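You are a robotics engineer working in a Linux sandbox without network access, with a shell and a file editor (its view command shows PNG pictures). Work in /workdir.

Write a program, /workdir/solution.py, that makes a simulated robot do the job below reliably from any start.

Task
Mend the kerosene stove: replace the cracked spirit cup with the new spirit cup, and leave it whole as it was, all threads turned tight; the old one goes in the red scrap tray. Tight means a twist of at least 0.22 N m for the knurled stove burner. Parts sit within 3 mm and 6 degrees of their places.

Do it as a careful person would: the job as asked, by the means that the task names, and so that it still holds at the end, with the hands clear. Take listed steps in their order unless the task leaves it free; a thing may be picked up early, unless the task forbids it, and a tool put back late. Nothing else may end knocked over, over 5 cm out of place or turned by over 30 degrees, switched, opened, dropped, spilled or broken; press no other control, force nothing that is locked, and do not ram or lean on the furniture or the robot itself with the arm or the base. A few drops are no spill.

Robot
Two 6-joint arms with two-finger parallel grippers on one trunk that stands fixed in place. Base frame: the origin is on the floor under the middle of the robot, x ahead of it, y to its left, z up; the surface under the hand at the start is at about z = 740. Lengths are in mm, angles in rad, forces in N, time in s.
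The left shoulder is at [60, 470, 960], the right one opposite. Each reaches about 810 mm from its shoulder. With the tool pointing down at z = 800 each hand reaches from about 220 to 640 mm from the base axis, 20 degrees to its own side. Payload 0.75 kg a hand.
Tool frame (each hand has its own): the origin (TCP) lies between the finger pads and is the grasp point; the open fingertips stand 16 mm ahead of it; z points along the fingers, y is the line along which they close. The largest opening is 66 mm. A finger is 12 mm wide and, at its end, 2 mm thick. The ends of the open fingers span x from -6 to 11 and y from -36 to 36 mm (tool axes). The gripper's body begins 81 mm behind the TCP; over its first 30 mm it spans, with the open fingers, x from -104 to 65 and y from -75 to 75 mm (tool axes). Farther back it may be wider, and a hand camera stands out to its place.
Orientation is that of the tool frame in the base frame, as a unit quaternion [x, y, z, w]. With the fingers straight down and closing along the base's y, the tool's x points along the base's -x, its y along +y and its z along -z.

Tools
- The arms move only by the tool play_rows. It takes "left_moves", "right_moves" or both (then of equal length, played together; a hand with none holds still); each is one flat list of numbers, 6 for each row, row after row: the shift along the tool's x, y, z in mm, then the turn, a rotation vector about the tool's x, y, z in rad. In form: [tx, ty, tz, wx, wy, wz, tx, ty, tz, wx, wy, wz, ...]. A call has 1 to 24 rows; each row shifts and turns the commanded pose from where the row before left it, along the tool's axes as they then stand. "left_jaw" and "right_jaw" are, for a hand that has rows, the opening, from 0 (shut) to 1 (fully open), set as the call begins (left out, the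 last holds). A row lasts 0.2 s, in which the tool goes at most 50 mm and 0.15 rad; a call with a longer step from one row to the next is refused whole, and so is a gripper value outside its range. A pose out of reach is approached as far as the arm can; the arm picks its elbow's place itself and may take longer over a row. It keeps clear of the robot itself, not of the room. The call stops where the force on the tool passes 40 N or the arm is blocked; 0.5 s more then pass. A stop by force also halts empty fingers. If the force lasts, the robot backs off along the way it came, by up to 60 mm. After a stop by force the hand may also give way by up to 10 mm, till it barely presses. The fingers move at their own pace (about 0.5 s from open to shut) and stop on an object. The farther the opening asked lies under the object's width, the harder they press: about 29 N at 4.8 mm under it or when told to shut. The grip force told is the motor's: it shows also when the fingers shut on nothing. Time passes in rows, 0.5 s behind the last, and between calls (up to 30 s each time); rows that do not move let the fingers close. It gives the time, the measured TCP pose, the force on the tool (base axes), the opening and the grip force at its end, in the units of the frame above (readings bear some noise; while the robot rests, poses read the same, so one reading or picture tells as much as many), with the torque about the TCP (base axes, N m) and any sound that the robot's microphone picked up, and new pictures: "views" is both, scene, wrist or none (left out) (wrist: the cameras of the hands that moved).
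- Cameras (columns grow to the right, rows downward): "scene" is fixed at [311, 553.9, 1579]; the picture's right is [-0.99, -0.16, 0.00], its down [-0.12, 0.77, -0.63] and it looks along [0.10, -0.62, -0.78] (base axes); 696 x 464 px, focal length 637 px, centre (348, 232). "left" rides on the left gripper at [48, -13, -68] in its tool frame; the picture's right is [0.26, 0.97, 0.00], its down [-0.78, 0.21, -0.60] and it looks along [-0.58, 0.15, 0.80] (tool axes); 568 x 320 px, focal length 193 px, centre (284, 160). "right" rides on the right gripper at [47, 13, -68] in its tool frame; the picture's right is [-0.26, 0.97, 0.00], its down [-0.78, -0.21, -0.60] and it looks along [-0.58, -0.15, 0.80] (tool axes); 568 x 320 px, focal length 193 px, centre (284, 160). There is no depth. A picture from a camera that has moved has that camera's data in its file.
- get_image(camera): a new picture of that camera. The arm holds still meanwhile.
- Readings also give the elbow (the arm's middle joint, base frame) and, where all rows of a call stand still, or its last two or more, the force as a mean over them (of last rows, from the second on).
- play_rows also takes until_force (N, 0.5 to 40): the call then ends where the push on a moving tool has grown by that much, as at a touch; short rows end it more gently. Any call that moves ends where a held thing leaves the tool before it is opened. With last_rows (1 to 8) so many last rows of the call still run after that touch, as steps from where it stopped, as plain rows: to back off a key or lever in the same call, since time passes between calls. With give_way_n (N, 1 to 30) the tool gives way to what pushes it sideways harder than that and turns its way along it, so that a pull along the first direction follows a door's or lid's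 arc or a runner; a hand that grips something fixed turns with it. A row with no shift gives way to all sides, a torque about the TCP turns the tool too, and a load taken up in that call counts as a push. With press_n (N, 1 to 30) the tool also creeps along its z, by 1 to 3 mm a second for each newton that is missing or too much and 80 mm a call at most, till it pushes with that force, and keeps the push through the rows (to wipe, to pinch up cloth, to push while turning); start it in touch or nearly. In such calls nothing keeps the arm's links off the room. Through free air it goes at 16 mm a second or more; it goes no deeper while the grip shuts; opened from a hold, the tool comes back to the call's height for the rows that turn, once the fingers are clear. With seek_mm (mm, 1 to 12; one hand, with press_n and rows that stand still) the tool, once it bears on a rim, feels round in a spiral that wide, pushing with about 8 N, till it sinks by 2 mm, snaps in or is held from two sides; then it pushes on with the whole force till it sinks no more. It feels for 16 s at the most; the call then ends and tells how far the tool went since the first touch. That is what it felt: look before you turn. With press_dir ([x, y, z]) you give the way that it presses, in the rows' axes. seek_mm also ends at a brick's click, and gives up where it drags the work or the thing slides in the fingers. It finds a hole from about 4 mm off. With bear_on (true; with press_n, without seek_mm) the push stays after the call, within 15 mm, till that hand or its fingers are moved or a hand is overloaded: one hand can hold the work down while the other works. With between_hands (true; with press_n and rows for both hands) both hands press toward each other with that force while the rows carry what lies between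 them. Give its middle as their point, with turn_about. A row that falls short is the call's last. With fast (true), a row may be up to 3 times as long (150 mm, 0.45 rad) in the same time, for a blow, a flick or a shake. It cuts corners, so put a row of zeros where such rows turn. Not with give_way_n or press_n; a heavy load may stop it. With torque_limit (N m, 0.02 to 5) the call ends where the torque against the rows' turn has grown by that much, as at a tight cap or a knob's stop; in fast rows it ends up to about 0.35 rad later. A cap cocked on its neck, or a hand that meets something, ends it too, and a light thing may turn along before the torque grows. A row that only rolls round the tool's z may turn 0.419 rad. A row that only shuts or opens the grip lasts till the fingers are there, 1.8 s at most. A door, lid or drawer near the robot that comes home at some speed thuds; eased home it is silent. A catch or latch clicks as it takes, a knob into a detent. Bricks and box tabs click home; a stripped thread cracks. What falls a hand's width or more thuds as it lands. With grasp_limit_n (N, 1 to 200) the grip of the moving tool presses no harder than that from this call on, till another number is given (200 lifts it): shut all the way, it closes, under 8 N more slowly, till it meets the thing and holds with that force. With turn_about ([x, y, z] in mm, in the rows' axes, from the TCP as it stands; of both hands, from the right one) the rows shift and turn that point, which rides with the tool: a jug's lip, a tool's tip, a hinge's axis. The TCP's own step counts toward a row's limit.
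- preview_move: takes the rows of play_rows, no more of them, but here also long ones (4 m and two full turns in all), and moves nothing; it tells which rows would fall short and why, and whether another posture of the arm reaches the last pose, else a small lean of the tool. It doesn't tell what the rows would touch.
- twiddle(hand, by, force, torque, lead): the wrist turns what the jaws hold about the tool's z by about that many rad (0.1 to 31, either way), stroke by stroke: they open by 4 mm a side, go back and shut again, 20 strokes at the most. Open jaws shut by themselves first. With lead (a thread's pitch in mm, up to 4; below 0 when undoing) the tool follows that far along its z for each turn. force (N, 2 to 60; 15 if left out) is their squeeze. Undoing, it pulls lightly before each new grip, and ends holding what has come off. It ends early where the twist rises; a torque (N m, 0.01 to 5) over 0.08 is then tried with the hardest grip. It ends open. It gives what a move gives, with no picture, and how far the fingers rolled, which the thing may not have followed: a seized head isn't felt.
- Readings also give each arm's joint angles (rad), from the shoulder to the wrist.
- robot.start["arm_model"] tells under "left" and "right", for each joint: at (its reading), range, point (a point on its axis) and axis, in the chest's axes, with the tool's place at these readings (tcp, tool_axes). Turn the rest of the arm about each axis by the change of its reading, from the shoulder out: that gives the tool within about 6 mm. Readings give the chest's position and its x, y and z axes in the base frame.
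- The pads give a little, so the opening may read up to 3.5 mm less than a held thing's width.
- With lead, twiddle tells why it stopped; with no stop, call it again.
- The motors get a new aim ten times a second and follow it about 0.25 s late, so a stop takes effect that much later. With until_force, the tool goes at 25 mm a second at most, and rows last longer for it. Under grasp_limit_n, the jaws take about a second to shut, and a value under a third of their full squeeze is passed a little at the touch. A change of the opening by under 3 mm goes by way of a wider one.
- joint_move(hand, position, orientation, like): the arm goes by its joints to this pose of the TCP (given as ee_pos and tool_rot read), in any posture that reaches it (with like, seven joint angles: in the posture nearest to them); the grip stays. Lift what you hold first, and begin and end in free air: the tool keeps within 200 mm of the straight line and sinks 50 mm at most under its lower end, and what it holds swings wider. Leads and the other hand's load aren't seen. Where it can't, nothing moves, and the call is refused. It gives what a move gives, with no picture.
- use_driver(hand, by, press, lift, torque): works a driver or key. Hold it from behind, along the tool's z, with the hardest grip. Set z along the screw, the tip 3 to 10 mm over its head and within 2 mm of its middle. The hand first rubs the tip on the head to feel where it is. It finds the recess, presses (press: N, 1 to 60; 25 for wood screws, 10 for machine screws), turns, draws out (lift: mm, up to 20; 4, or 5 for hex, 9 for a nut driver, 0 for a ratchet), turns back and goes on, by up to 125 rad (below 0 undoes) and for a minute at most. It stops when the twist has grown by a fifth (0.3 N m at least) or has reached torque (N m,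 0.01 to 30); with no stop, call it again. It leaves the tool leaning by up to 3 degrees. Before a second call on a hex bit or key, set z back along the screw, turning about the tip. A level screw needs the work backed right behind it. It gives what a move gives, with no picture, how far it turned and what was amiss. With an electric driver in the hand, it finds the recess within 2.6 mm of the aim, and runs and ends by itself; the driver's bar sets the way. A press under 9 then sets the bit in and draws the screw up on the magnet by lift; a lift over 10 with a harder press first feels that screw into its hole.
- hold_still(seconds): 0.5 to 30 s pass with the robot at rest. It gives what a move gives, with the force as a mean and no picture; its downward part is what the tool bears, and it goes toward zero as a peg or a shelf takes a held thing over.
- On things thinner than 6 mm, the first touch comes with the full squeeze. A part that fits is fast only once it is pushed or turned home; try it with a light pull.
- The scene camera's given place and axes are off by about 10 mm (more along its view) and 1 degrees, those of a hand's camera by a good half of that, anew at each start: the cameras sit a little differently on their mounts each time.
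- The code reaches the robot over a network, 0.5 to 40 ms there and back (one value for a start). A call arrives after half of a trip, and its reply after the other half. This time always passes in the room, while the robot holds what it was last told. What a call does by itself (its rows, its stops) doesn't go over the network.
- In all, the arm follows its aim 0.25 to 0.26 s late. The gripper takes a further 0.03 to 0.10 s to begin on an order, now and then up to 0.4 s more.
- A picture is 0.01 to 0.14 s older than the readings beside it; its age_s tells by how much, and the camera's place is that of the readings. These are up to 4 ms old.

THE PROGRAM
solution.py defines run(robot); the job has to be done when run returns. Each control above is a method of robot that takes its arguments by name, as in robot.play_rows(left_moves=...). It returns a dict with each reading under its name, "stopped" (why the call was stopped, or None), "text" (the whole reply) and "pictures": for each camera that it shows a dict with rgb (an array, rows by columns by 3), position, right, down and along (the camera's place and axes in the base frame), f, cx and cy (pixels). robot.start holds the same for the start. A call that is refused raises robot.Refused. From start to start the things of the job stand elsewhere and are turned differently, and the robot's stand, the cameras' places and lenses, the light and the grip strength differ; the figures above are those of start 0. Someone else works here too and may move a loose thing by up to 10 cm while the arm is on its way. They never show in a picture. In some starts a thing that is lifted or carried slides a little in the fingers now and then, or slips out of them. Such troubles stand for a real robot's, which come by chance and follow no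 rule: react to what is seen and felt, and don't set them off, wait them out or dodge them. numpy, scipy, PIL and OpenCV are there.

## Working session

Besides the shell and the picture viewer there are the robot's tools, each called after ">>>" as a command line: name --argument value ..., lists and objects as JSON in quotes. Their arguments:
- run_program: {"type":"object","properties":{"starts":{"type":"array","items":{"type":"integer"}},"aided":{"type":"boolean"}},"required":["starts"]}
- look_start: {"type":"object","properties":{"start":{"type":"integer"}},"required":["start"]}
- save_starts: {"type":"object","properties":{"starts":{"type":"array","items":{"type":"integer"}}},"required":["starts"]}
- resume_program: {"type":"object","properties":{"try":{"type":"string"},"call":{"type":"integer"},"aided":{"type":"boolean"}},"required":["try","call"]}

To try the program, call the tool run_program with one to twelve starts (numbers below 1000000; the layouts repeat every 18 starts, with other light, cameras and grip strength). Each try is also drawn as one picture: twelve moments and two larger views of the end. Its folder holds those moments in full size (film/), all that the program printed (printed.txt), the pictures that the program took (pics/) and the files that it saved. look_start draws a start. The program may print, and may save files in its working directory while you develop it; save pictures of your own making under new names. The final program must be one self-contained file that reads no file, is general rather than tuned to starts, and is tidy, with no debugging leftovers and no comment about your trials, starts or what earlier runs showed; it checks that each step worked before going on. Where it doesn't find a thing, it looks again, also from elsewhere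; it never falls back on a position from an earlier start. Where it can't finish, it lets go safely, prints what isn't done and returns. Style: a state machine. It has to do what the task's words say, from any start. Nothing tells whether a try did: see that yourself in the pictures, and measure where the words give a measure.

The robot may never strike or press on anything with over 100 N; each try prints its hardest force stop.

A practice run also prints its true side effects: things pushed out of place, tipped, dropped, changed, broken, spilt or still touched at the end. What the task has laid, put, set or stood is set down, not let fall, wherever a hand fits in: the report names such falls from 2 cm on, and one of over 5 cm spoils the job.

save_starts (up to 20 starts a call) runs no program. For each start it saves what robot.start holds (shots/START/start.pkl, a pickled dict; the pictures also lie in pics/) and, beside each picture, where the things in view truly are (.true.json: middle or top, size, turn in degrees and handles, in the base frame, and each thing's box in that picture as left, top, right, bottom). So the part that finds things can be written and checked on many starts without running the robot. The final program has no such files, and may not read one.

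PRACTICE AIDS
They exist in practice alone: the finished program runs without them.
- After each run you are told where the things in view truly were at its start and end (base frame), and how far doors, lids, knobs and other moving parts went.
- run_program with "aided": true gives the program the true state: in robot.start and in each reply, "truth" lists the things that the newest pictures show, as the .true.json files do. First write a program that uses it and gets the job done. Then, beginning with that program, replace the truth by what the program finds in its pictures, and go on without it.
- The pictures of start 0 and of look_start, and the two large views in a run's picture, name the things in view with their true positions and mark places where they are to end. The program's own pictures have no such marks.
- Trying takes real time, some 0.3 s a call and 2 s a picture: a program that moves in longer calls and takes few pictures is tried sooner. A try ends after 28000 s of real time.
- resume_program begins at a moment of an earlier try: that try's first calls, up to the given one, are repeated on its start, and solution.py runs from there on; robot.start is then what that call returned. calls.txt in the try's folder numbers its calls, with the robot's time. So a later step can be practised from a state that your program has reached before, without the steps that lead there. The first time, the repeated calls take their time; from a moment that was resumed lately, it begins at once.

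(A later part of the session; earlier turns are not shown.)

```bash
cd /workdir && cat src/a_geometry.py src/b_models.py src/c_vision.py
```

```text
import copy
import itertools

import cv2
import numpy as np
from scipy.spatial.transform import Rotation

DEG = np.pi / 180
BOARD_Z, TABLE_Z = 749.0, 740.0
ORIGIN, UP = np.zeros(3), np.array([0.0, 0.0, 1.0])
DOWNWARD = np.diag([-1.0, 1.0, -1.0])


# ---------------------------------------------------------------- poses

def turn(vector):
    return cv2.Rodrigues(np.array(vector, float))[0]


def turn_vector(matrix):
    return Rotation.from_matrix(matrix).as_rotvec()


def pose(position=(0, 0, 0), axes=np.eye(3)):
    matrix = np.eye(4)
    matrix[:3, :3], matrix[:3, 3] = axes, position
    return matrix


def level(x, y, z, yaw=0.0):
    return pose((x, y, z), turn(UP * yaw))


def inverse(frame):
    return pose(-frame[:3, 3] @ frame[:3, :3], frame[:3, :3].T)


def carry(frame, points):
    return np.asarray(points, float) @ frame[:3, :3].T + frame[:3, 3]


def nudged(frame, step):
    """The frame shifted by step[:3] and turned about its own origin by step[3:]."""
    return pose(frame[:3, 3] + step[:3], turn(step[3:]) @ frame[:3, :3])


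def raised(frame, height):
    return pose(frame[:3, 3] + UP * height, frame[:3, :3])


def at_height(frame, z):
    return raised(frame, z - frame[2, 3])


def gap(goal, frame):
    """The step that nudges frame onto goal."""
    return np.r_[goal[:3, 3] - frame[:3, 3], turn_vector(goal[:3, :3] @ frame[:3, :3].T)]


def yaw_of(frame):
    return np.arctan2(-frame[0, 1], frame[1, 1])


def pitched(angle):
    return pose(axes=turn((0, angle, 0)))


def heading(frame):
    """The yaw toward which the frame leans, or its own yaw if it hardly leans."""
    return np.arctan2(frame[1, 2], frame[0, 2]) if size(frame[:2, 2]) > 0.14 else yaw_of(frame)


def lean_of(frame):
    return np.arccos(np.clip(frame[2, 2], -1, 1))


def wrapped(angle, period=2 * np.pi):
    return (angle + period / 2) % period - period / 2


def size(vector):
    return float(np.linalg.norm(vector))


def span(reach, step):
    count = int(round(reach / step))
    return np.arange(-count, count + 1) * float(step)


def lattice(xs, ys, zs=(0.0,)):
    return np.stack(np.meshgrid(xs, ys, zs, indexing="ij"), -1).reshape(-1, 3)


# ---------------------------------------------------------------- shapes

class Shape:
    """A rigid body of turned profiles and boxes, with the edges that a camera sees on it."""

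    def __init__(self):
        self.cones, self.flanks, self.boxes = [], [], []
        self.points, self.tangents = np.zeros((0, 3)), np.zeros((0, 3))

    def _add(self, points, tangents):
        self.points = np.vstack([self.points, points])
        self.tangents = np.vstack([self.tangents, np.broadcast_to(tangents, points.shape)])
        return self

    def line(self, start, end, count):
        way = np.subtract(end, start)
        return self._add(start + np.outer((np.arange(count) + 0.5) / count, way), way / size(way))

    def loop(self, corners, spacing):
        for start, end in zip(corners, np.roll(corners, -1, axis=0)):
            self.line(start, end, int(size(end - start) / spacing))
        return self

    def circle(self, radius, z, count, at=ORIGIN):
        angle = (np.arange(count) + 0.5) * 2 * np.pi / count
        cos, sin = np.cos(angle), np.sin(angle)
        return self._add(np.c_[radius * cos, radius * sin, z + 0 * cos] + at, np.c_[-sin, cos, 0 * cos])

    def turned(self, profile, rims=(), flanks=(), spacing=2.5, at=ORIGIN):
        """A profile of (radius, z) pairs; rims and flanks name its corners and sides that show."""
        sides = [(at, *a, *b) for a, b in zip(profile, profile[1:])]
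        self.cones += sides
        self.flanks += [(*sides[i], spacing) for i in flanks]
        for i in rims:
            self.circle(*profile[i], max(12, int(2 * np.pi * profile[i][0] / spacing)), at)
        return self

    def box(self, low, high, yaw=0.0, counts=(0, 0, 0)):
        limits, axes = np.array([low, high], float), turn(UP * yaw)
        self.boxes.append((limits, axes))
        for axis, i, j in itertools.product(np.flatnonzero(counts), (0, 1), (0, 1)):
            ends = limits.copy()
            ends[:, axis - 1], ends[:, axis - 2] = limits[i, axis - 1], limits[j, axis - 2]
            self.line(*(ends @ axes.T), counts[axis])
        return self

    def edges(self, eye):
        """Points and tangents of the fixed edges and of the outlines as seen from eye."""
        seen = Shape()._add(self.points, self.tangents)
        for at, r0, z0, r1, z1, spacing in self.flanks:
            x, y, z = eye - at
            cos = (r0 + (z - z0) * (r1 - r0) / (z1 - z0)) / (np.hypot(x, y) + 1e-6)
            for sign in (-1, 1) if abs(cos) < 0.9 else ():
                axes = turn(UP * (np.arctan2(y, x) + sign * np.arccos(cos)))
                seen.line(at + axes @ (r0, 0, z0), at + axes @ (r1, 0, z1), max(2, int(abs(z1 - z0) / spacing)))
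        return seen.points, seen.tangents

    def hides(self, eye, points):
        """Which of the points lie behind this body as seen from eye."""
        rays = points - eye + 1e-9
        far = np.linalg.norm(rays, axis=1)
        rays, far = rays / far[:, None], far - 0.7
        hidden = np.zeros(len(points), bool)
        for at, r0, z0, r1, z1 in self.cones:
            aside = (eye - at)[:2]
            if z0 == z1:
                t = (z0 - eye[2]) / rays[:, 2]
                radius = np.linalg.norm(aside + t[:, None] * rays[:, :2], axis=1)
                hidden |= (t > 0) & (t < far) & ((radius - r0) * (radius - r1) < 0)
                continue
            slope = (r1 - r0) / (z1 - z0)
            radius = r0 + slope * (eye[2] - z0)
            a = rays[:, 0] ** 2 + rays[:, 1] ** 2 - (slope * rays[:, 2]) ** 2
            b = rays[:, :2] @ aside - radius * slope * rays[:, 2]
            square = b * b - a * (aside @ aside - radius ** 2)
            for sign in (-1, 1):
                t = (sign * np.sqrt(np.maximum(square, 0)) - b) / (a + 1e-12)
                z = eye[2] + t * rays[:, 2]
                hidden |= (square > 1e-3) & (t > 0) & (t < far) & ((z - z0) * (z - z1) < 0)
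        for limits, axes in self.boxes:
            t = (limits + [[0.03], [-0.03]] - eye @ axes)[:, None] / (rays @ axes)
            enter, leave = t.min(0).max(1), t.max(0).min(1)
            hidden |= (enter < leave) & (enter > 0) & (enter < far)
        return hidden


BOARD_HALF = np.array([150.0, 380.0])
CORNERS = np.array([[-1, -1, 1], [1, -1, 1], [1, 1, 1], [-1, 1, 1]], float)
BOARD = Shape().loop(CORNERS * [*BOARD_HALF, 0], 14)
BOARD_PEG = np.array([[-90.0, 200.0, 12.0]])


def floor_under(point, board):
    on_board = np.all(np.abs(carry(inverse(board), point)[:2]) < BOARD_HALF)
    return np.array([*point[:2], BOARD_Z if on_board else TABLE_Z])


def tank_shape():
    shape = Shape().turned([(63.2, 3), (63.2, 47), (50, 56), (30, 63), (7, 66), (7, 84)], rims=[1], spacing=6)
    shape.turned([(5, 86), (5, 100.7), (3.8, 101.8), (0, 101.8)], rims=[2], flanks=[0])
    for yaw in np.arange(3) * 120 * DEG:
        shape.turned([(2.8, 48), (2.8, 154)], flanks=[0], spacing=9, at=72 * turn(UP * yaw)[:, 0])
        shape.box((69.4, -2.9, 154), (75.1, 2.9, 168.5), yaw, (2, 2, 3))
        shape.box((60.2, -2.9, 154), (69.4, 2.9, 158.3), yaw, (3, 2, 0))
    return shape


def grate_shape():
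    shape = Shape().turned([(60.1, 0.5), (68.4, 0.5), (68.4, 4), (60.1, 4), (60.1, 0.5)], rims=range(4), spacing=5.6)
    shape.turned([(0, 4), (12.1, 4), (12.1, 17.3), (0, 17.3)], rims=[2], spacing=4)
    for fin in range(6):
        shape.box((12, -2.05, 4), (65.2, 2.05, 17.3), (30 + 60 * fin) * DEG, (8, 1, 2))
    return shape


def tray_shape():
    shape = Shape().box((-54, -44, 0), (54, 44, 4))
    for side, (half, length) in enumerate([(60, 40), (50, 50)] * 2):
        axes = turn(UP * side * 90 * DEG)
        for out, low, high, rim in ((half - 5, 0, 24, 0.5), (half, 24, 27, 27)):
            shape.box((out - 3, -length - 8, low), (out, length + 8, high), side * 90 * DEG)
            shape.line(axes @ (out, -length, rim), axes @ (out, length, rim), 18)
    return shape


def stove_cloud():
    """Points on the bare stove that a hand has to miss; the pump may stand beside any of the legs."""
    cloud = Shape().turned([(64, 10), (64, 47), (50, 68), (30, 65), (10, 84), (3, 102)], rims=range(6), spacing=14)
    for leg in range(3):
        way, pump = turn(UP * leg * 120 * DEG)[:, 0], turn(UP * (leg * 120 + 20) * DEG)[:, 0]
        cloud.line(75 * way + 40 * UP, 75 * way + 172 * UP, 14).line(58 * way + 158 * UP, 70 * way + 169 * UP, 3)
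        cloud.line(60 * pump + 55 * UP, 95 * pump + 75 * UP, 4)
    return cloud.points


PAD, FINGERTIP = np.array([3.0, 0.0, 11.0]), 16.0


def hand_boxes(side, width):
    """Lowest and highest corners of boxes that cover fingers, camera and gripper body (tool frame)."""
    steps = [16, 10, 4, -2, -10, -20, -36]
    finger = [[(-1.4 - 0.33 * (16 - low), 0, low), (9 + 0.27 * (16 - low), 1.7 + 0.44 * (16 - low), high)]
              for high, low in zip(steps, steps[1:])]
    finger = np.array([*finger, [(-17, 0, -81), (29, 25, -36)]]) + [0, width / 2, 0]
    camera = [(30, -42, -81), (70, 16, -55)] if side == "left" else [(30, -16, -81), (70, 42, -55)]
    return np.sort([*finger, *finger * [1, -1, 1], camera, [(-104, -75, -260), (70, 75, -81)]], axis=1)


def finger_points(width, side):
    """Tip corners of one finger, and the ways in which its edges run back from them (tool frame)."""
    points = np.array([[8.4, 0, 16], [-1.4, -0.1, 16], [8.4, 1.7, 16]]) + [0, width / 2, 0]
    return np.vstack([points, [[0.2, 0.44, -1], [-0.357, 0.1, -1]]]) * [1, side, 1]


def finger_shape(width):
    shape = Shape()
    for side in (-1, 1):
        near, far, outer, outer_way, far_way = finger_points(width, side)
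        for start, end, count in ((outer + 28 * outer_way, outer + 2 * outer_way, 14),
                                  (0.85 * near + 0.15 * far, 0.15 * near + 0.85 * far, 10),
                                  (far + 2 * far_way, far + 40 * far_way, 18)):
            shape.line(*(start, end)[::side], count)
    return shape


def finger_hulls(width):
    """Convex pieces that cover the fingers (tool frame)."""
    blade = [(8.4, 0, 16), (-1.4, 0, 16), (8.4, 1.7, 16), (18.5, 0, -34), (18.5, 24, -34), (-14, 0, -50), (-14, 24, -50)]
    root = [(x, y, z) for x, z in ((17, -28), (24, -37), (28, -45), (29, -55), (25, -70), (-17, -70), (-9, -28))
            for y in (0, 25)]
    return [(np.array(piece) + [0, width / 2, 0]) * [1, side, 1] for piece in (blade, root) for side in (-1, 1)]


TANK, GRATE, TRAY, STOVE_CLOUD = tank_shape(), grate_shape(), tray_shape(), stove_cloud()
CUP = Shape().turned([(5.6, 0), (24.7, 0), (25, 14), (23.8, 14), (23.4, 2.1), (5.6, 2.1), (5.6, 0)], [0, 1, 2, 3, 5], [1])
BURNER = Shape().turned([(0, 0), (9.5, 0), (9.5, 18.2), (18.7, 18.2), (18.7, 33.2), (15.1, 33.2), (15.1, 38.2),
                         (14.1, 39.8), (8.4, 39.8), (8.4, 45.2), (7.2, 47.2), (0, 47.2)], [1, *range(3, 11)], [1, 3])
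COLLAR = Shape().turned([(15.6, 0), (23.3, 0), (29.2, 7.2), (29.2, 23.2), (27.9, 23.2), (27.9, 7.9), (22.7, 1.7),
                         (15.6, 1.7), (15.6, 0)], range(8), [2], spacing=3)
INNER_CAP = Shape().turned([(0, 0), (11.4, 0), (11.4, 20), (10.1, 22.5), (0, 22.5)], [1, 2, 3], [1], spacing=1.8)
OUTER_CAP = Shape().turned([(0, 0), (16.3, 0), (18.1, 0), (18.1, 29.2), (15.6, 32), (0, 32)], [1, 2, 3, 4], [2])
RING = Shape().circle(68.4, 3, 60).circle(-60.1, 3, 60)

# Inside its rim, a cap's open end shows less than this share of the rim's brightness.
HOLLOW_SHADE = {INNER_CAP: 0.65, OUTER_CAP: 0.92}

# A tint is the way in which the colour changes across an edge. A paint bounds log(R/G), log(G/B) and G.
DARK, WOOD = np.full(3, -0.58), np.array([0.8, 0, -0.8])
BRASS, COPPER = [(0.05, 0.47, 25), (0.55, 3, 400)], [(0.38, 0.22, 15), (1.0, 0.95, 400)]
RED, GREEN = [(0.38, -0.3, 5), (3, 0.4, 400)], [(-1, -0.15, 0), (0.06, 0.35, 150)]
STEEL, BLACK = [(-0.15, -0.2, 15), (0.24, 0.2, 400)], [(-0.3, -0.3, 0), (0.35, 0.45, 105)]

# ---------------------------------------------------------------- pictures

class Picture:
    """One picture of a hand camera. Bodies are (shape, pose in the camera's frame) pairs."""

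    def __init__(self, data):
        self.rgb = cv2.GaussianBlur(np.asarray(data["rgb"], np.float32), (0, 0), 0.7)
        self.rgb *= 190 / max(np.percentile(self.rgb[..., 0], 80), 20)
        logs = np.log(self.rgb + 8)
        self.colour = np.dstack([logs[..., :2] - logs[..., 1:], self.rgb[..., 1]])
        self.focal, self.centre = data["f"], np.array([data["cx"], data["cy"]]) - 0.5
        self.clear = np.zeros(self.rgb.shape[:2], np.uint8)
        self.clear[4:-4, 4:-4] = 1
        self.camera = np.eye(4)
        self._slopes = {}

    def project(self, points):
        return self.centre + self.focal * points[..., :2] / np.maximum(points[..., 2:], 1.0)

    def viewed(self, bodies):
        return [(shape, inverse(self.camera) @ frame) for shape, frame in bodies]

    def cell(self, pixels):
        rows, columns = self.clear.shape
        return (np.clip(pixels[..., 1] + 0.5, 0, rows - 1).astype(int),
                np.clip(pixels[..., 0] + 0.5, 0, columns - 1).astype(int))

    def blank(self, points, margin):
        """Leaves the convex hull of these points out of all later searches."""
        hull = cv2.convexHull(self.project(points).round().astype(np.int32))
        cv2.fillConvexPoly(self.clear, hull, 0)
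        cv2.polylines(self.clear, [hull], True, 0, 2 * margin)

    def without(self, bodies):
        """The same picture, with the turned bodies among these left out."""
        rest = copy.copy(self)
        rest.clear = self.clear.copy()
        for shape, frame in self.viewed(bodies):
            for at, r0, z0, r1, z1 in shape.cones:
                points = carry(frame, Shape().circle(r0, z0, 16, at).circle(r1, z1, 16, at).points)
                if points[:, 2].min() > 20:
                    rest.blank(points, 2)
        return rest

    def outline(self, bodies, screens=(), cropped=True):
        """The bodies' visible edges: body number, own coordinates, pixel and normal of each point."""
        found = []
        for number, (shape, frame) in enumerate(bodies):
            own, tangents = shape.edges(inverse(frame)[:3, 3])
            found.append((np.full(len(own), number), own, carry(frame, own), carry(frame, own + 0.1 * tangents)))
        owner, own, points, ahead = (np.concatenate(column) for column in zip(*found))
        pixels = self.project(points)
        along = self.project(ahead) - pixels
        length = np.linalg.norm(along, axis=1) + 1e-9
        keep = (points[:, 2] > 20) & (length * points[:, 2] > 0.02 * self.focal)
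        if cropped:
            keep &= self.clear[self.cell(pixels)] > 0
        for shape, frame in [*bodies, *screens]:
            back = inverse(frame)
            keep[keep] = ~shape.hides(back[:3, 3], carry(back, points[keep]))
        return owner[keep], own[keep], pixels[keep], (along[:, ::-1] * [1, -1] / length[:, None])[keep]

    def strength(self, pixels, normals, blur, tint=None):
        """From 0 to 1, how clearly an edge runs through each pixel; with tint, one along which that colour rises."""
        if blur not in self._slopes:
            smooth = cv2.GaussianBlur(self.rgb, (0, 0), blur) * (np.hypot(blur, 1.2) / 8)
            self._slopes[blur] = cv2.Sobel(smooth, -1, 1, 0), cv2.Sobel(smooth, -1, 0, 1)
        cell = self.cell(pixels)
        right, down = (slope[cell] for slope in self._slopes[blur])
        across = right * normals[..., :1] + down * normals[..., 1:]
        along = right * normals[..., 1:] - down * normals[..., :1]
        if tint is None:
            across, along = np.linalg.norm(across, axis=-1), np.linalg.norm(along, axis=-1)
        else:
            across, along = across @ tint, np.abs(along @ tint)
        excess = np.maximum(across - 2 * along, 0)
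        return excess / (excess + 5) * self.clear[cell]

    def shows(self, pixels, paint):
        cell = self.cell(pixels)
        return np.all((self.colour[cell] > paint[0]) & (self.colour[cell] < paint[1]), axis=-1) * self.clear[cell]

    def painted(self, pixels, paint):
        """The share of the points just inside an outline that show the paint."""
        inside = 0.85 * pixels + 0.15 * pixels.mean(-2, keepdims=True)
        clear = self.clear[self.cell(inside)]
        return self.shows(inside, paint).sum(-1) / np.maximum(clear.sum(-1), 0.3 * clear.shape[-1])

    def scores(self, shape, frame, shifts, blur, tint=None, paint=None, screens=(), least=0.6):
        """How clearly the body's edges show at each shift of the frame; both are given in the camera's parent frame."""
        view, scores = inverse(self.camera), np.zeros(len(shifts))
        _, own, _, normals = self.outline([(shape, view @ frame)], self.viewed(screens), cropped=False)
        if len(own) < 8:
            return scores
        points, moves = carry(view @ frame, own).astype(np.float32), (shifts @ view[:3, :3].T).astype(np.float32)
        weights = np.ones(len(shifts))
        if paint is not None:
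            sample = self.project(points[::1 + len(own) // 24] + moves[:, None])
            weights = np.minimum(2.5 * self.painted(sample, paint), 1)
        likely = weights > 0.4
        pixels = self.project(points + moves[likely, None])
        shown = np.maximum(self.clear[self.cell(pixels)].sum(1), least * len(own))
        scores[likely] = weights[likely] * self.strength(pixels, normals, blur, tint).sum(1) / shown
        return scores

    def rank(self, shape, frames, shifts, blur, tint=None, others=(), **options):
        """(score, pose) for each frame at its best shift in this and the other pictures, best first."""
        ranked = []
        for frame in frames:
            scores = sum(picture.scores(shape, frame, shifts, blur, tint, **options) for picture in (self, *others))
            if scores.any():
                ranked.append((scores.max(), pose(shifts[scores.argmax()]) @ frame))
        return sorted(ranked, key=lambda entry: -entry[0])

    def search(self, shape, frames, shifts, blur, tint=None, **options):
        return next(iter(self.rank(shape, frames, shifts, blur, tint, **options)), (0.0, frames[0]))

    def match(self, pixels, normals, reach):
        """How far along each normal the nearest clear edge lies, and whether there is one."""
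        offsets = span(reach + 1, 0.5)
        lines = pixels[:, None] + offsets[:, None] * normals[:, None]
        beside = (normals[:, ::-1] * [-1, 1])[:, None]
        left, middle, right = (cv2.remap(self.rgb, (lines + k * beside).astype(np.float32), None, cv2.INTER_CUBIC,
                                         borderMode=cv2.BORDER_REPLICATE) for k in (-1, 0, 1))
        profile = (left + middle + right) / 3
        across = np.linalg.norm(profile[:, 2:] - profile[:, :-2], axis=2)
        along = np.linalg.norm(right - left, axis=2)[:, 2:-2] / 2
        before, peak, after, offsets = across[:, :-2], across[:, 1:-1], across[:, 2:], offsets[2:-2]
        is_edge = (peak >= before) & (peak > after) & (peak > 4) & (along < 0.45 * peak)
        merit = is_edge * np.minimum(peak, 40) * np.exp(-(offsets / (0.8 * reach)) ** 2)
        best = np.arange(len(pixels)), merit.argmax(1)
        shift = 0.25 * (before - after)[best] / ((before - 2 * peak + after)[best] - 1e-6)
        return offsets[best[1]] + np.clip(shift, -0.5, 0.5), merit[best] > 0

    def evidence(self, scene, values, reach, screens):
        """For each visible edge point of scene(values, self): its body, offset, weight and derivatives."""
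        owner, own, pixels, normals = self.outline(scene(values, self), self.viewed(screens))
        jacobian = np.zeros((len(own), len(values)))
        if not len(own):
            return owner, np.zeros(0), np.zeros(0), jacobian
        offsets, found = self.match(pixels, normals, reach)
        for i, step in enumerate(np.eye(len(values)) * 1e-4):
            frames = np.array([frame for _, frame in scene(values + step, self)])[owner]
            moved = self.project(np.einsum("nij,nj->ni", frames[:, :3, :3], own) + frames[:, :3, 3])
            jacobian[:, i] = ((moved - pixels) * normals).sum(1) / 1e-4
        return owner, offsets, found * solitude(pixels, normals) / (1 + (3 * offsets / reach) ** 2) / 0.7 ** 2, jacobian

    def wrong_end(self, cap, frame):
        """Whether the cap's end that faces the camera belies the pose; only its open end is dark inside the rim."""
        facing = frame[:3, 2] @ frame[:3, 3] / size(frame[:3, 3])
        rings = [Shape().circle(share * cap.radius, cap.height * (facing < 0), 24).points for share in (0.5, 0.9)]
        inside, rim = np.median(self.rgb[self.cell(self.project(carry(frame, rings)))][..., 1], axis=1)
        return abs(facing) > 0.6 and (inside < HOLLOW_SHADE[cap.shape] * rim) != (facing > 0)

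    def find(self, thing, frames, shifts, spread, screens=(), expected=None, tries=6, others=()):
        """The best of the poses that start from the search's leading hits and from the expected pose.

        Other pictures of the same thing share in finding and judging them.
        """
        hits = self.rank(thing.shape, frames, shifts, 2, others=others, paint=thing.paint, least=0.5)[:tries]
        found = [refine([self, *others], thing, frame, spread, screens) for _, frame in hits]
        if expected is not None:
            quality, frame = refine([self, *others], thing, expected, spread, screens)
            found.append((quality + 0.03, frame))
        return max(found, key=lambda entry: entry[0], default=(0.0, None))

    def scan(self, thing, board, spread, screens):
        """Finds the thing anywhere on or by the board; only tiles that show enough of its paint are searched."""
        shifts, frames = lattice(span(35, 2.5), span(35, 2.5)), []
        for tile in carry(board, lattice(np.arange(-210, 141, 70), span(420, 70))):
            pixels = self.project(carry(inverse(self.camera), tile + UP * thing.height / 2 + shifts))
            if self.shows(pixels, thing.paint).sum() * 2.5 ** 2 > 0.25 * min(thing.radius, 40) ** 2:
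                frames += [thing.resting(floor_under(tile, board), *attitude) for attitude in thing.attitudes()]
        return self.find(thing, frames, shifts, spread, screens, tries=20 if thing.fallen else 10)


def fit_edges(pictures, scene, start, mean, information, reaches, screens=()):
    """Moves the values of scene(values, picture) till its edges lie on the pictures', under a Gaussian prior.

    Gives the values, their information matrix, and per body the numbers of matched and of visible points.
    """
    values = np.array(start, float)
    for reach in reaches:
        evidence = [picture.evidence(scene, values, reach, screens) for picture in pictures]
        owner, offsets, weights, jacobian = (np.concatenate(column) for column in zip(*evidence))
        posterior = information + jacobian.T @ (jacobian * weights[:, None])
        change = np.linalg.solve(posterior, jacobian.T @ (weights * offsets) + information @ (mean - values))
        values += change
    matched = (weights > 0) & (np.abs(offsets - jacobian @ change) < 1.0)
    bodies = range(len(scene(values, pictures[0])))
    return values, posterior, np.array([(matched[owner == i].sum(), (owner == i).sum()) for i in bodies])


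def refine(pictures, thing, frame, spread, screens):
    """From 0 to 1, how well the pictures bear out the thing near that pose (spread: mm and degrees), and where."""
    def scene(step, picture):
        return picture.viewed([(thing.shape, nudged(frame, step))])

    prior = np.diag((np.array(spread) * [1, 1, 1, DEG, DEG, DEG]) ** -2)
    step, _, counts = fit_edges(pictures, scene, np.zeros(6), np.zeros(6), prior, (4, 4, 3, 3, 2, 2), screens)
    (matched, visible), whole, painted = counts[0], 0, False
    for picture in pictures:
        pixels = picture.outline(scene(step, picture), picture.viewed(screens), cropped=False)[2]
        painted |= len(pixels) >= 8 and picture.painted(pixels, thing.paint) >= 0.2
        whole += len(picture.outline(scene(step, picture), cropped=False)[2])
    if visible < 8 or not painted:
        return 0.0, frame
    quality = matched / max(visible, thing.least_view * whole)
    if thing.fallen and thing.shape in HOLLOW_SHADE:
        quality *= 0.8 ** sum(picture.wrong_end(thing, scene(step, picture)[0][1]) for picture in pictures)
    return quality, nudged(frame, step)


def solitude(pixels, normals):
    """A weight for each edge point: low where a second edge runs so close by that the two blur into one."""
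    apart = pixels[None] - pixels[:, None]
    across = np.abs(apart[..., 0] * normals[:, :1] + apart[..., 1] * normals[:, 1:])
    along = np.abs(apart[..., 0] * normals[:, 1:] - apart[..., 1] * normals[:, :1])
    crowded = (across > 0.6) & (across < 2.2) & (along < 4) & (np.abs(normals @ normals.T) > 0.97)
    return np.where(crowded.any(1), 0.25, 1.0)
```

```bash
cd /workdir && cat src/d_arm.py src/e_survey.py
```

```text
# ---------------------------------------------------------------- arms

JOINTS = [0, 1, 3, 4, 5, 6]
WRIST_REACH, WRIST_AHEAD, WRIST_APART = 594.0, 145.0, 190.0
LEAST_WRIST_BEND = 0.15
FOREARM_RADIUS = 38.0
FULLY_OPEN = 66.0
TOUCH = 6.0
STIFFNESS = 200.0
LEFT_MOUNT = pose((47.7, -12.6, -67.5), turn(np.array([-31.15, -24.0, 72.4]) * DEG))
MOUNTS = {"left": LEFT_MOUNT, "right": np.diag([1, -1, 1, 1]) @ LEFT_MOUNT @ np.diag([-1, 1, 1, 1])}

# An arm's errors: joint zeros, a shift of the whole arm, the camera's mount, and the sag of shoulder and elbow.
ZEROS, SHIFT, MOUNT, SAG = slice(0, 6), slice(6, 9), slice(9, 15), slice(15, 17)
ERROR_SPREAD = np.r_[np.array([0.8, 0.5, 0.5, 3, 3, 3]) * DEG, [10] * 3, [6] * 3, [0.45 * DEG] * 3, [0.5 * DEG] * 2]

# Friction lets a joint rest anywhere within PLAY of its command plus a droop (rad).
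PLAY = np.array([4.0, 10.5, 7.5, 2.2, 1.5, 5.3]) / 1000
DROOP = np.array([0.0, 11.0, -4.0, 0.0, 2.0, 2.0]) / 1000


class Trouble(Exception):
    """A step did not work out."""


class Arm:
    """One arm. Its poses are true ones: the readings, corrected by the errors that the survey finds."""

    def __init__(self, robot, side, errors):
        self.robot, self.side, self.errors = robot, side, errors
        model = robot.start["arm_model"][side]
        chest = pose(robot.start["chest position"], np.transpose(robot.start["chest axes"]))
        left, _, right = np.linalg.svd(np.transpose(model["tool_axes"]))
        self.model_tool = chest @ pose(model["tcp"], left @ right)
        self.model_angles = np.array(model["at"])[JOINTS]
        self.limits = np.array(model["range"])[JOINTS]
        self.limits[4, 0] = LEAST_WRIST_BEND
        self.pivots = carry(chest, np.array(model["point"])[JOINTS])
        self.axes = np.array([chest[:3, :3] @ model["axis"][i] / size(model["axis"][i]) for i in JOINTS])
        self.shoulder = self.pivots[1]
        self.wrist = carry(inverse(self.model_tool), self.pivots[4])
        self.home = pointing_down(260, 420 if side == "left" else -420, 1080)
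        self.droop = DROOP.copy()
        self.read(robot.start)
        self.command = self.angles.copy()

    def forward(self, angles):
        """The tool's pose as it would be read at these angles, and its Jacobian."""
        frame, pivots, axes = np.eye(4), [], []
        for pivot, axis, angle in zip(self.pivots, self.axes, angles - self.model_angles):
            pivots.append(carry(frame, pivot))
            axes.append(frame[:3, :3] @ axis)
            rotation = turn(axis * angle)
            frame = frame @ pose(pivot - rotation @ pivot, rotation)
        frame = frame @ self.model_tool
        return frame, np.hstack([np.cross(axes, frame[:3, 3] - pivots), axes]).T

    def true_pose(self, angles, errors):
        offsets = errors[ZEROS].copy()
        offsets[1:3] += errors[SAG] * np.sin([angles[1], angles[1] + angles[2]])
        return pose(errors[SHIFT]) @ self.forward(angles + offsets)[0]

    def mount(self, errors=None):
        return nudged(MOUNTS[self.side], (self.errors if errors is None else errors)[MOUNT])

    @property
    def tool(self):
        return self.true_pose(self.angles, self.errors)

    def wrist_way(self, goal):
        """The way from the shoulder to the wrist at that pose."""
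        return carry(goal, self.wrist) - self.shoulder - self.errors[SHIFT]

    def body_room(self, goal):
        """How much nearer to the robot's chest or shoulder the wrist might come than at that pose."""
        way = self.wrist_way(goal)
        return min(way[0] - WRIST_AHEAD, size(way[:2]) - WRIST_APART)

    def slack(self, goal):
        """How far the pose lies inside the arm's working range."""
        return min(WRIST_REACH - size(self.wrist_way(goal)), self.body_room(goal))

    def forearm(self, goal):
        """Points along the forearm at its flattest, with the tool at that pose."""
        inward = self.wrist_way(goal) * [-1, -1, 0]
        return carry(goal, self.wrist) + np.outer(range(0, 200, 20), inward / size(inward) + 0.17 * UP)

    def drawn_in(self, goal):
        """The pose, shifted level till it lies in the arm's working range."""
        shifted = goal
        for _ in range(100):
            if self.slack(shifted) > 0 and self.reaches(shifted):
                return shifted
            inward = self.wrist_way(shifted) * [-1, -1, 0] if self.body_room(shifted) > 0 else np.array([1.0, 0, 0])
            shifted = pose(4 * inward / size(inward)) @ shifted
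        return goal

    def solve(self, goal):
        """The joint readings at which the tool truly has that pose, with the elbow up and the wrist unflipped."""
        way = goal[:3, 3] - self.shoulder
        bearing = np.arctan2(way[1], way[0]) * self.axes[0][2]
        angles = np.array([bearing, 0.4, 1.5, 0, 1.24, wrapped(bearing - yaw_of(goal) * self.axes[0][2])])
        for _ in range(30):
            step = np.linalg.solve(self.forward(angles)[1], gap(goal, self.true_pose(angles, self.errors)))
            angles += step * min(1, 0.3 / (np.abs(step).max() + 1e-9))
            if size(step) < 1e-5:
                if np.all((angles > self.limits[:, 0] + 0.05) & (angles < self.limits[:, 1] - 0.05)):
                    return angles
                break
        raise Trouble(f"the {self.side} hand can't reach {goal[:3, 3].round()}")

    def reaches(self, goal):
        try:
            self.solve(goal)
        except Trouble:
            return False
        return True

    def read(self, reply):
        """Takes over a reply; joint angles and tool pose are merged, as each is rounded in its own way."""
        self.reply = reply
        angles = np.array(reply[self.side + "_joint angles"])[JOINTS]
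        told = pose(reply[self.side + "_ee_pos"], Rotation.from_quat(reply[self.side + "_tool_rot"]).as_matrix())
        frame, jacobian = self.forward(angles)
        weights = np.array([0.006] * 3 + [0.7] * 3)
        rows = np.vstack([jacobian * weights[:, None], np.eye(6)])
        self.angles = angles + np.linalg.lstsq(rows, np.r_[gap(told, frame) * weights, np.zeros(6)], rcond=None)[0]
        self.width = reply[self.side + "_gripper_width"]
        self.force = np.array(reply.get(self.side + "_mean force", reply[self.side + "_ft_force"]))
        self.twist = reply[self.side + "_torque"][2]

    def play(self, rows, jaw=None, **options):
        """Plays rows and tells whether a torque limit ended them; any other stop is trouble."""
        if jaw is not None:
            options[self.side + "_jaw"] = float(np.clip(jaw / FULLY_OPEN, 0, 1))
        for first in range(0, len(rows), 24):
            options[self.side + "_moves"] = np.ravel(rows[first:first + 24]).astype(float).tolist()
            self.read(self.robot.play_rows(**options))
            stop = self.reply["stopped"] or next((key for key in self.reply if "out of reach" in key), None)
            if stop:
                self.command, self.droop = self.angles.copy(), DROOP.copy()
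                if "torque_limit" in options and "torque" in stop:
                    return True
                raise Trouble(stop)
        return False

    def drive(self, command, step, rest=1, free=True, **options):
        """Takes the commanded pose along a straight line to this joint command; in free air it learns the droop."""
        rows, before, change = [], self.angles, command - self.command
        path = [self.forward(self.command + t * change)[0] for t in np.linspace(0, 1, 9)]
        swing = 8 * max(size(gap(a, b)[3:]) for a, b in zip(path, path[1:]))
        count = int(max(size(gap(path[-1], path[0])[:3]) / step, swing / 0.13)) + 1
        frame = path[0]
        for t in np.arange(1, count + 1) / count:
            ahead = self.forward(self.command + t * change)[0]
            ahead[:3, 3] = (1 - t) * path[0][:3, 3] + t * path[-1][:3, 3]
            rows.append(gap(inverse(frame) @ ahead, np.eye(4)))
            frame = ahead
        self.command = command
        self.play(rows + [np.zeros(6)] * rest, **options)
        if free:
            lag, moved = self.angles - self.command, self.angles - before
            trust = 0.7 * np.clip(np.abs(moved) / 0.006 - 0.3, 0, 1)
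            self.droop = np.clip(self.droop + trust * (lag + np.sign(moved) * PLAY - self.droop), lag - PLAY, lag + PLAY)

    def move(self, goal, step=30, **options):
        """Goes to the pose, with the command set beyond it by what friction will take."""
        wanted = self.solve(self.drawn_in(goal))
        self.drive(wanted - self.droop + PLAY * np.clip((wanted - self.angles) / 0.003, -1, 1), step, **options)

    def trim(self, goal, height_tolerance):
        """One correction. The wrist has the least friction, so it takes what is small and sideways."""
        error, jacobian = gap(goal, self.tool), self.forward(self.angles)[1]
        change = np.linalg.solve(jacobian, error)
        free = np.r_[np.abs(change[:3]) > [0.003, height_tolerance / 600, 0.004], True, True, True]
        weights = np.array([10, 10, 1, 60, 60, 60])[:, None]
        change[~free] = 0
        change[free] = np.linalg.lstsq(jacobian[:, free] * weights, error * weights[:, 0], rcond=None)[0]
        free &= np.abs(change) > [0.0003, 0.0003, 0.0003, 0.0006, 0.0006, 0.004]
        lead = np.sign(change) * (self.command + self.droop - self.angles)
        self.drive(self.command + free * (0.7 * change + 0.45 * np.sign(change) * (PLAY - lead)), step=6)

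    def settle(self, goal, tolerance=0.7, height_tolerance=1.8, tries=10, **options):
        """Goes to the pose and corrects till the tool rests there."""
        self.move(goal, **options)
        for _ in range(tries):
            error = gap(goal, self.tool)
            if size(error[:2]) < tolerance and abs(error[2]) < height_tolerance and size(error[3:]) < 1.2 * DEG:
                return
            if self.force[2] > 2 * TOUCH:
                break
            self.trim(goal, height_tolerance)
        if size(gap(goal, self.tool)[:3] * [1, 1, 0.5]) > tolerance + 1.5:
            raise Trouble(f"something keeps the {self.side} hand from its place")

    def sink(self, z):
        """Lowers the tool to that height or till something bears it; the shoulder alone keeps it best on its line."""
        for _ in range(8):
            height, command = self.tool[2, 3], self.command.copy()
            if height < z + 1 or self.force[2] > 2 * TOUCH:
                return
            command[1] = max(command[1], self.angles[1] - self.droop[1] + PLAY[1]) + 0.011
            self.drive(command, step=5, rest=2, free=False)
            if self.force[2] > TOUCH and self.tool[2, 3] > height - 1.5:
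                return

    def touch_down(self, goal):
        """Lowers the tool gently past the pose till something bears it; gives how far above the pose that is."""
        self.move(raised(goal, 1), step=3, free=False)
        self.sink(goal[2, 3] - 8)
        return self.tool[2, 3] - goal[2, 3]

    def bear_down(self, force):
        """Pushes straight down on what the tool touches, with about that force."""
        for _ in range(3):
            if self.force[2] < 0.8 * force:
                torques = self.forward(self.angles)[1][2] / 1000 * (self.force[2] - force)
                self.drive(self.command + torques / STIFFNESS, step=12, rest=2, free=False)

    def relax(self):
        """Takes the push off the tool without moving it."""
        self.drive(self.angles - self.droop, step=12, rest=0, free=False)

    def roll(self, angle, rate=0.4, **options):
        """Turns the last joint alone; with the tool pointing down, a positive angle is anticlockwise from above."""
        count = int(abs(angle) / rate) + 1
        self.command = self.command + np.eye(6)[5] * angle
        return self.play([np.eye(6)[5] * -angle / count] * count + [np.zeros(6)] * 2, **options)

    def jaws(self, width):
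        self.play([np.zeros(6)] * 2, jaw=width)

    def snapshot(self):
        return Picture(self.robot.get_image(camera=self.side)["pictures"][self.side])

    def blank_fingers(self, picture):
        for hull in finger_hulls(self.width):
            picture.blank(carry(inverse(self.mount()), hull), 3)

    def look(self):
        picture = self.snapshot()
        self.blank_fingers(picture)
        picture.camera = self.tool @ self.mount()
        return picture


def pointing_down(x, y, z, yaw=0.0):
    return level(x, y, z, yaw) @ pose(axes=DOWNWARD)


# ---------------------------------------------------------------- survey

GRATE_SEAT = 158.2
READING_SPREAD = np.r_[[0.3] * 3, [0.08 * DEG] * 3]


class Survey:
    """One Gaussian estimate of both arms' errors and of where board, stove and grate stand, fed by pictures."""

    SLOTS = {"left": slice(0, 17), "right": slice(17, 34), "board": slice(34, 37), "stove": slice(37, 40),
             "grate": slice(40, 43)}
    SHAPES = {"board": BOARD, "stove": TANK, "grate": GRATE}

    def __init__(self):
        self.values = np.zeros(43)
        self.covariance = np.diag(np.r_[ERROR_SPREAD, ERROR_SPREAD, [300, 300, 1] * 3] ** 2)

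    def errors(self, side):
        return self.values[self.SLOTS[side]]

    def place(self, name, values=None):
        x, y, yaw = (self.values if values is None else values)[self.SLOTS[name]]
        return level(x, y, BOARD_Z + GRATE_SEAT * (name == "grate"), yaw)

    def set_place(self, name, frame):
        self.values[self.SLOTS[name]] = *frame[:2, 3], yaw_of(frame)

    def doubt_stove(self, distance, angle):
        slot = self.SLOTS["stove"]
        self.covariance[slot, slot] += np.diag([distance, distance, angle]) ** 2

    def anchor_board(self):
        """From now on all places count from the board, so that later pictures leave them as they are."""
        slot = self.SLOTS["board"]
        self.covariance -= 0.9999 * self.covariance[:, slot] @ np.linalg.solve(self.covariance[slot, slot], self.covariance[slot])

    def _fit(self, picture, scene, guess, reaches, screens=()):
        information = np.diag(np.r_[np.zeros(43), READING_SPREAD ** -2])
        information[:43, :43] = np.linalg.inv(self.covariance)
        values, information, counts = fit_edges([picture], scene, np.r_[guess, np.zeros(6)],
                                                np.r_[self.values, np.zeros(6)], information, reaches, screens)
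        return values, np.linalg.inv(information)[:43, :43], counts

    def camera(self, arm, values):
        errors = values[self.SLOTS[arm.side]]
        return nudged(arm.true_pose(arm.angles, errors) @ arm.mount(errors), np.r_[values[43:], np.zeros(6)][:6])

    def sight(self, arm, picture, names, guess=None, reaches=(4, 3, 2, 2), screens=(), shapes=SHAPES):
        """Fits the named things in the picture without taking the result over."""
        def scene(values, _):
            view = inverse(self.camera(arm, values))
            return [(shapes[name], view @ self.place(name, values)) for name in names]

        return self._fit(picture, scene, self.values if guess is None else guess, reaches, screens)

    def learn(self, arm, picture, names, **options):
        """Fits the named things and takes the result over if enough of their edges are found."""
        values, covariance, counts = self.sight(arm, picture, names, **options)
        good = counts[0, 0] >= 25 and np.all(counts[:, 0] >= 0.5 * counts[:, 1] - 4)
        if good:
            self.values[:], self.covariance = values[:43], covariance
            picture.camera = self.camera(arm, values)
        return good

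    def learn_mount(self, arm, picture):
        """Finds the camera's place on the hand from the outline of the fingers."""
        fingers, slot = finger_shape(arm.width), self.SLOTS[arm.side]
        picture.camera = arm.mount()
        _, frame = picture.search(fingers, [np.eye(4)], lattice(span(18, 1.5), span(14, 1), span(18, 1.5)), 3, DARK, least=1)
        _, frame = picture.search(fingers, [frame], lattice(span(3, 0.5), span(2, 0.5), span(3, 0.5)), 1, DARK, least=1)
        guess = self.values.copy()
        guess[slot][MOUNT][:3] -= frame[:3, 3]
        values, covariance, counts = self._fit(picture, lambda v, _: [(fingers, inverse(arm.mount(v[slot])))], guess, (4, 3, 2, 2))
        good = counts[0, 0] > 0.65 * max(counts[0, 1], 60)
        if good:
            self.values[:], self.covariance = values[:43], covariance
        arm.blank_fingers(picture)
        picture.camera = arm.tool @ arm.mount()
        return good

    def guess_for(self, arm, camera):
        """The estimate, with the wrist's zeros and the arm's shift changed so that the camera has that pose."""
        guess = self.values.copy()
        errors = guess[self.SLOTS[arm.side]]
        for _ in range(3):
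            errors[3:6] += np.linalg.solve(arm.forward(arm.angles)[1][3:, 3:], gap(camera, self.camera(arm, guess))[3:])
            errors[SHIFT] += gap(camera, self.camera(arm, guess))[:3]
        return guess

    @staticmethod
    def spot_ring(picture):
        """The rough place of the grate's dark ring, or None."""
        tiles = [level(x, y, BOARD_Z + GRATE_SEAT) for x in range(220, 700, 90) for y in range(-400, 700, 90)]
        score, frame = picture.search(RING, tiles, lattice(span(45, 3), span(45, 3), span(10, 10)), 1.5, DARK, least=0.75)
        return frame if score > 0.25 else None

    def register(self, arm, picture, ring):
        """From a close view, finds grate, stove and board one after the other, and the hand's true pose with them."""
        _, ring = picture.search(RING, [ring], lattice(span(48, 2), span(48, 2), span(20, 4)), 2, DARK)
        for name in self.SHAPES:
            self.set_place(name, ring)
        guess = self.guess_for(arm, raised(picture.camera, BOARD_Z + GRATE_SEAT - ring[2, 3]))

        def refine(names, **options):
            guess[:] = self.sight(arm, picture, names, guess, **options)[0][:43]
            picture.camera = self.camera(arm, guess)

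        def find(name, yaws, shifts, blur, tint=None, screens=(), near="grate"):
            frames = [at_height(self.place(near, guess), self.place(name)[2, 3]) @ level(0, 0, 0, yaw) for yaw in yaws]
            self.set_place(name, picture.search(self.SHAPES[name], frames, shifts, blur, tint, screens=screens, least=0.35)[1])
            guess[self.SLOTS[name]] = self.values[self.SLOTS[name]]

        refine(["grate"], reaches=(5, 4, 3, 3), shapes={"grate": RING})
        find("grate", span(30, 1) * DEG, lattice(span(1, 1), span(1, 1)), 1)
        refine(["grate"])
        find("board", span(90, 3) * DEG, lattice(span(100, 8), span(320, 8)), 4, WOOD)
        find("board", span(3, 0.5) * DEG, lattice(span(12, 2), span(12, 2)), 2, WOOD, near="board")
        refine(["grate", "board"], reaches=(12, 8, 6, 4, 3, 2))
        grate = [(GRATE, self.place("grate", guess))]
        find("stove", span(60, 0.5) * DEG, lattice(span(3, 1), span(3, 1)), 1, screens=grate)
        return self.learn(arm, picture, ["grate", "stove", "board"], guess=guess, reaches=(3, 3, 2, 2))

    def enrol(self, arm, picture, screens):
        """Finds the errors of the second arm from a picture of the board and stove, whose places are known."""
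        board, frames = self.place("board"), []
        for zeros in lattice(*[span(8, 2) * DEG] * 3):
            errors = arm.errors.copy()
            errors[3:6] = zeros
            frames.append(picture.camera @ inverse(arm.true_pose(arm.angles, errors) @ arm.mount()) @ board)
        _, frame = picture.search(BOARD, frames, lattice(*[span(10, 10)] * 3), 4, WOOD, least=0.35)
        guess = self.guess_for(arm, board @ inverse(frame) @ picture.camera)
        guess = self.sight(arm, picture, ["board"], guess, (12, 8, 6, 4, 3))[0][:43]
        picture.camera = self.camera(arm, guess)
        return self.learn(arm, picture, ["board", "stove"], guess=guess, reaches=(6, 4, 3, 2, 2), screens=screens)

    def follow_stove(self, arm, picture, riders, screens, wide=False):
        """Finds the stove anew near its last place; riders are (shape, height) of the parts on it."""
        last, before, tries = self.place("stove"), self.covariance.copy(), []
        for stages in ([], [(120, 60, 4)] * wide + [(12, 60, 2)]):
            frame = last
            for distance, angle, step in stages + [(2, 2, 0.5)]:
                hiding = [*screens, *((shape, raised(frame, height)) for shape, height in riders)]
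                frames = [frame @ level(0, 0, 0, yaw) for yaw in span(angle, step) * DEG]
                _, frame = picture.search(TANK, frames, lattice(*[span(distance, step)] * 2), max(step, 1), screens=hiding)
            jump, guess = gap(frame, last), self.values.copy()
            guess[self.SLOTS["stove"]] = *frame[:2, 3], wrapped(yaw_of(frame), 120 * DEG)
            self.doubt_stove(0.2 + size(jump[:2]), 0.004 + abs(jump[5]))
            matched, visible = self.sight(arm, picture, ["stove", "board"], guess, screens=hiding)[2][0]
            tries.append((matched / (visible + 20), guess, hiding, self.covariance))
            self.covariance = before.copy()
        _, guess, hiding, self.covariance = max(tries, key=lambda entry: entry[0])
        if self.learn(arm, picture, ["stove", "board"], guess=guess, screens=hiding):
            return True
        self.covariance = before
        return False
```

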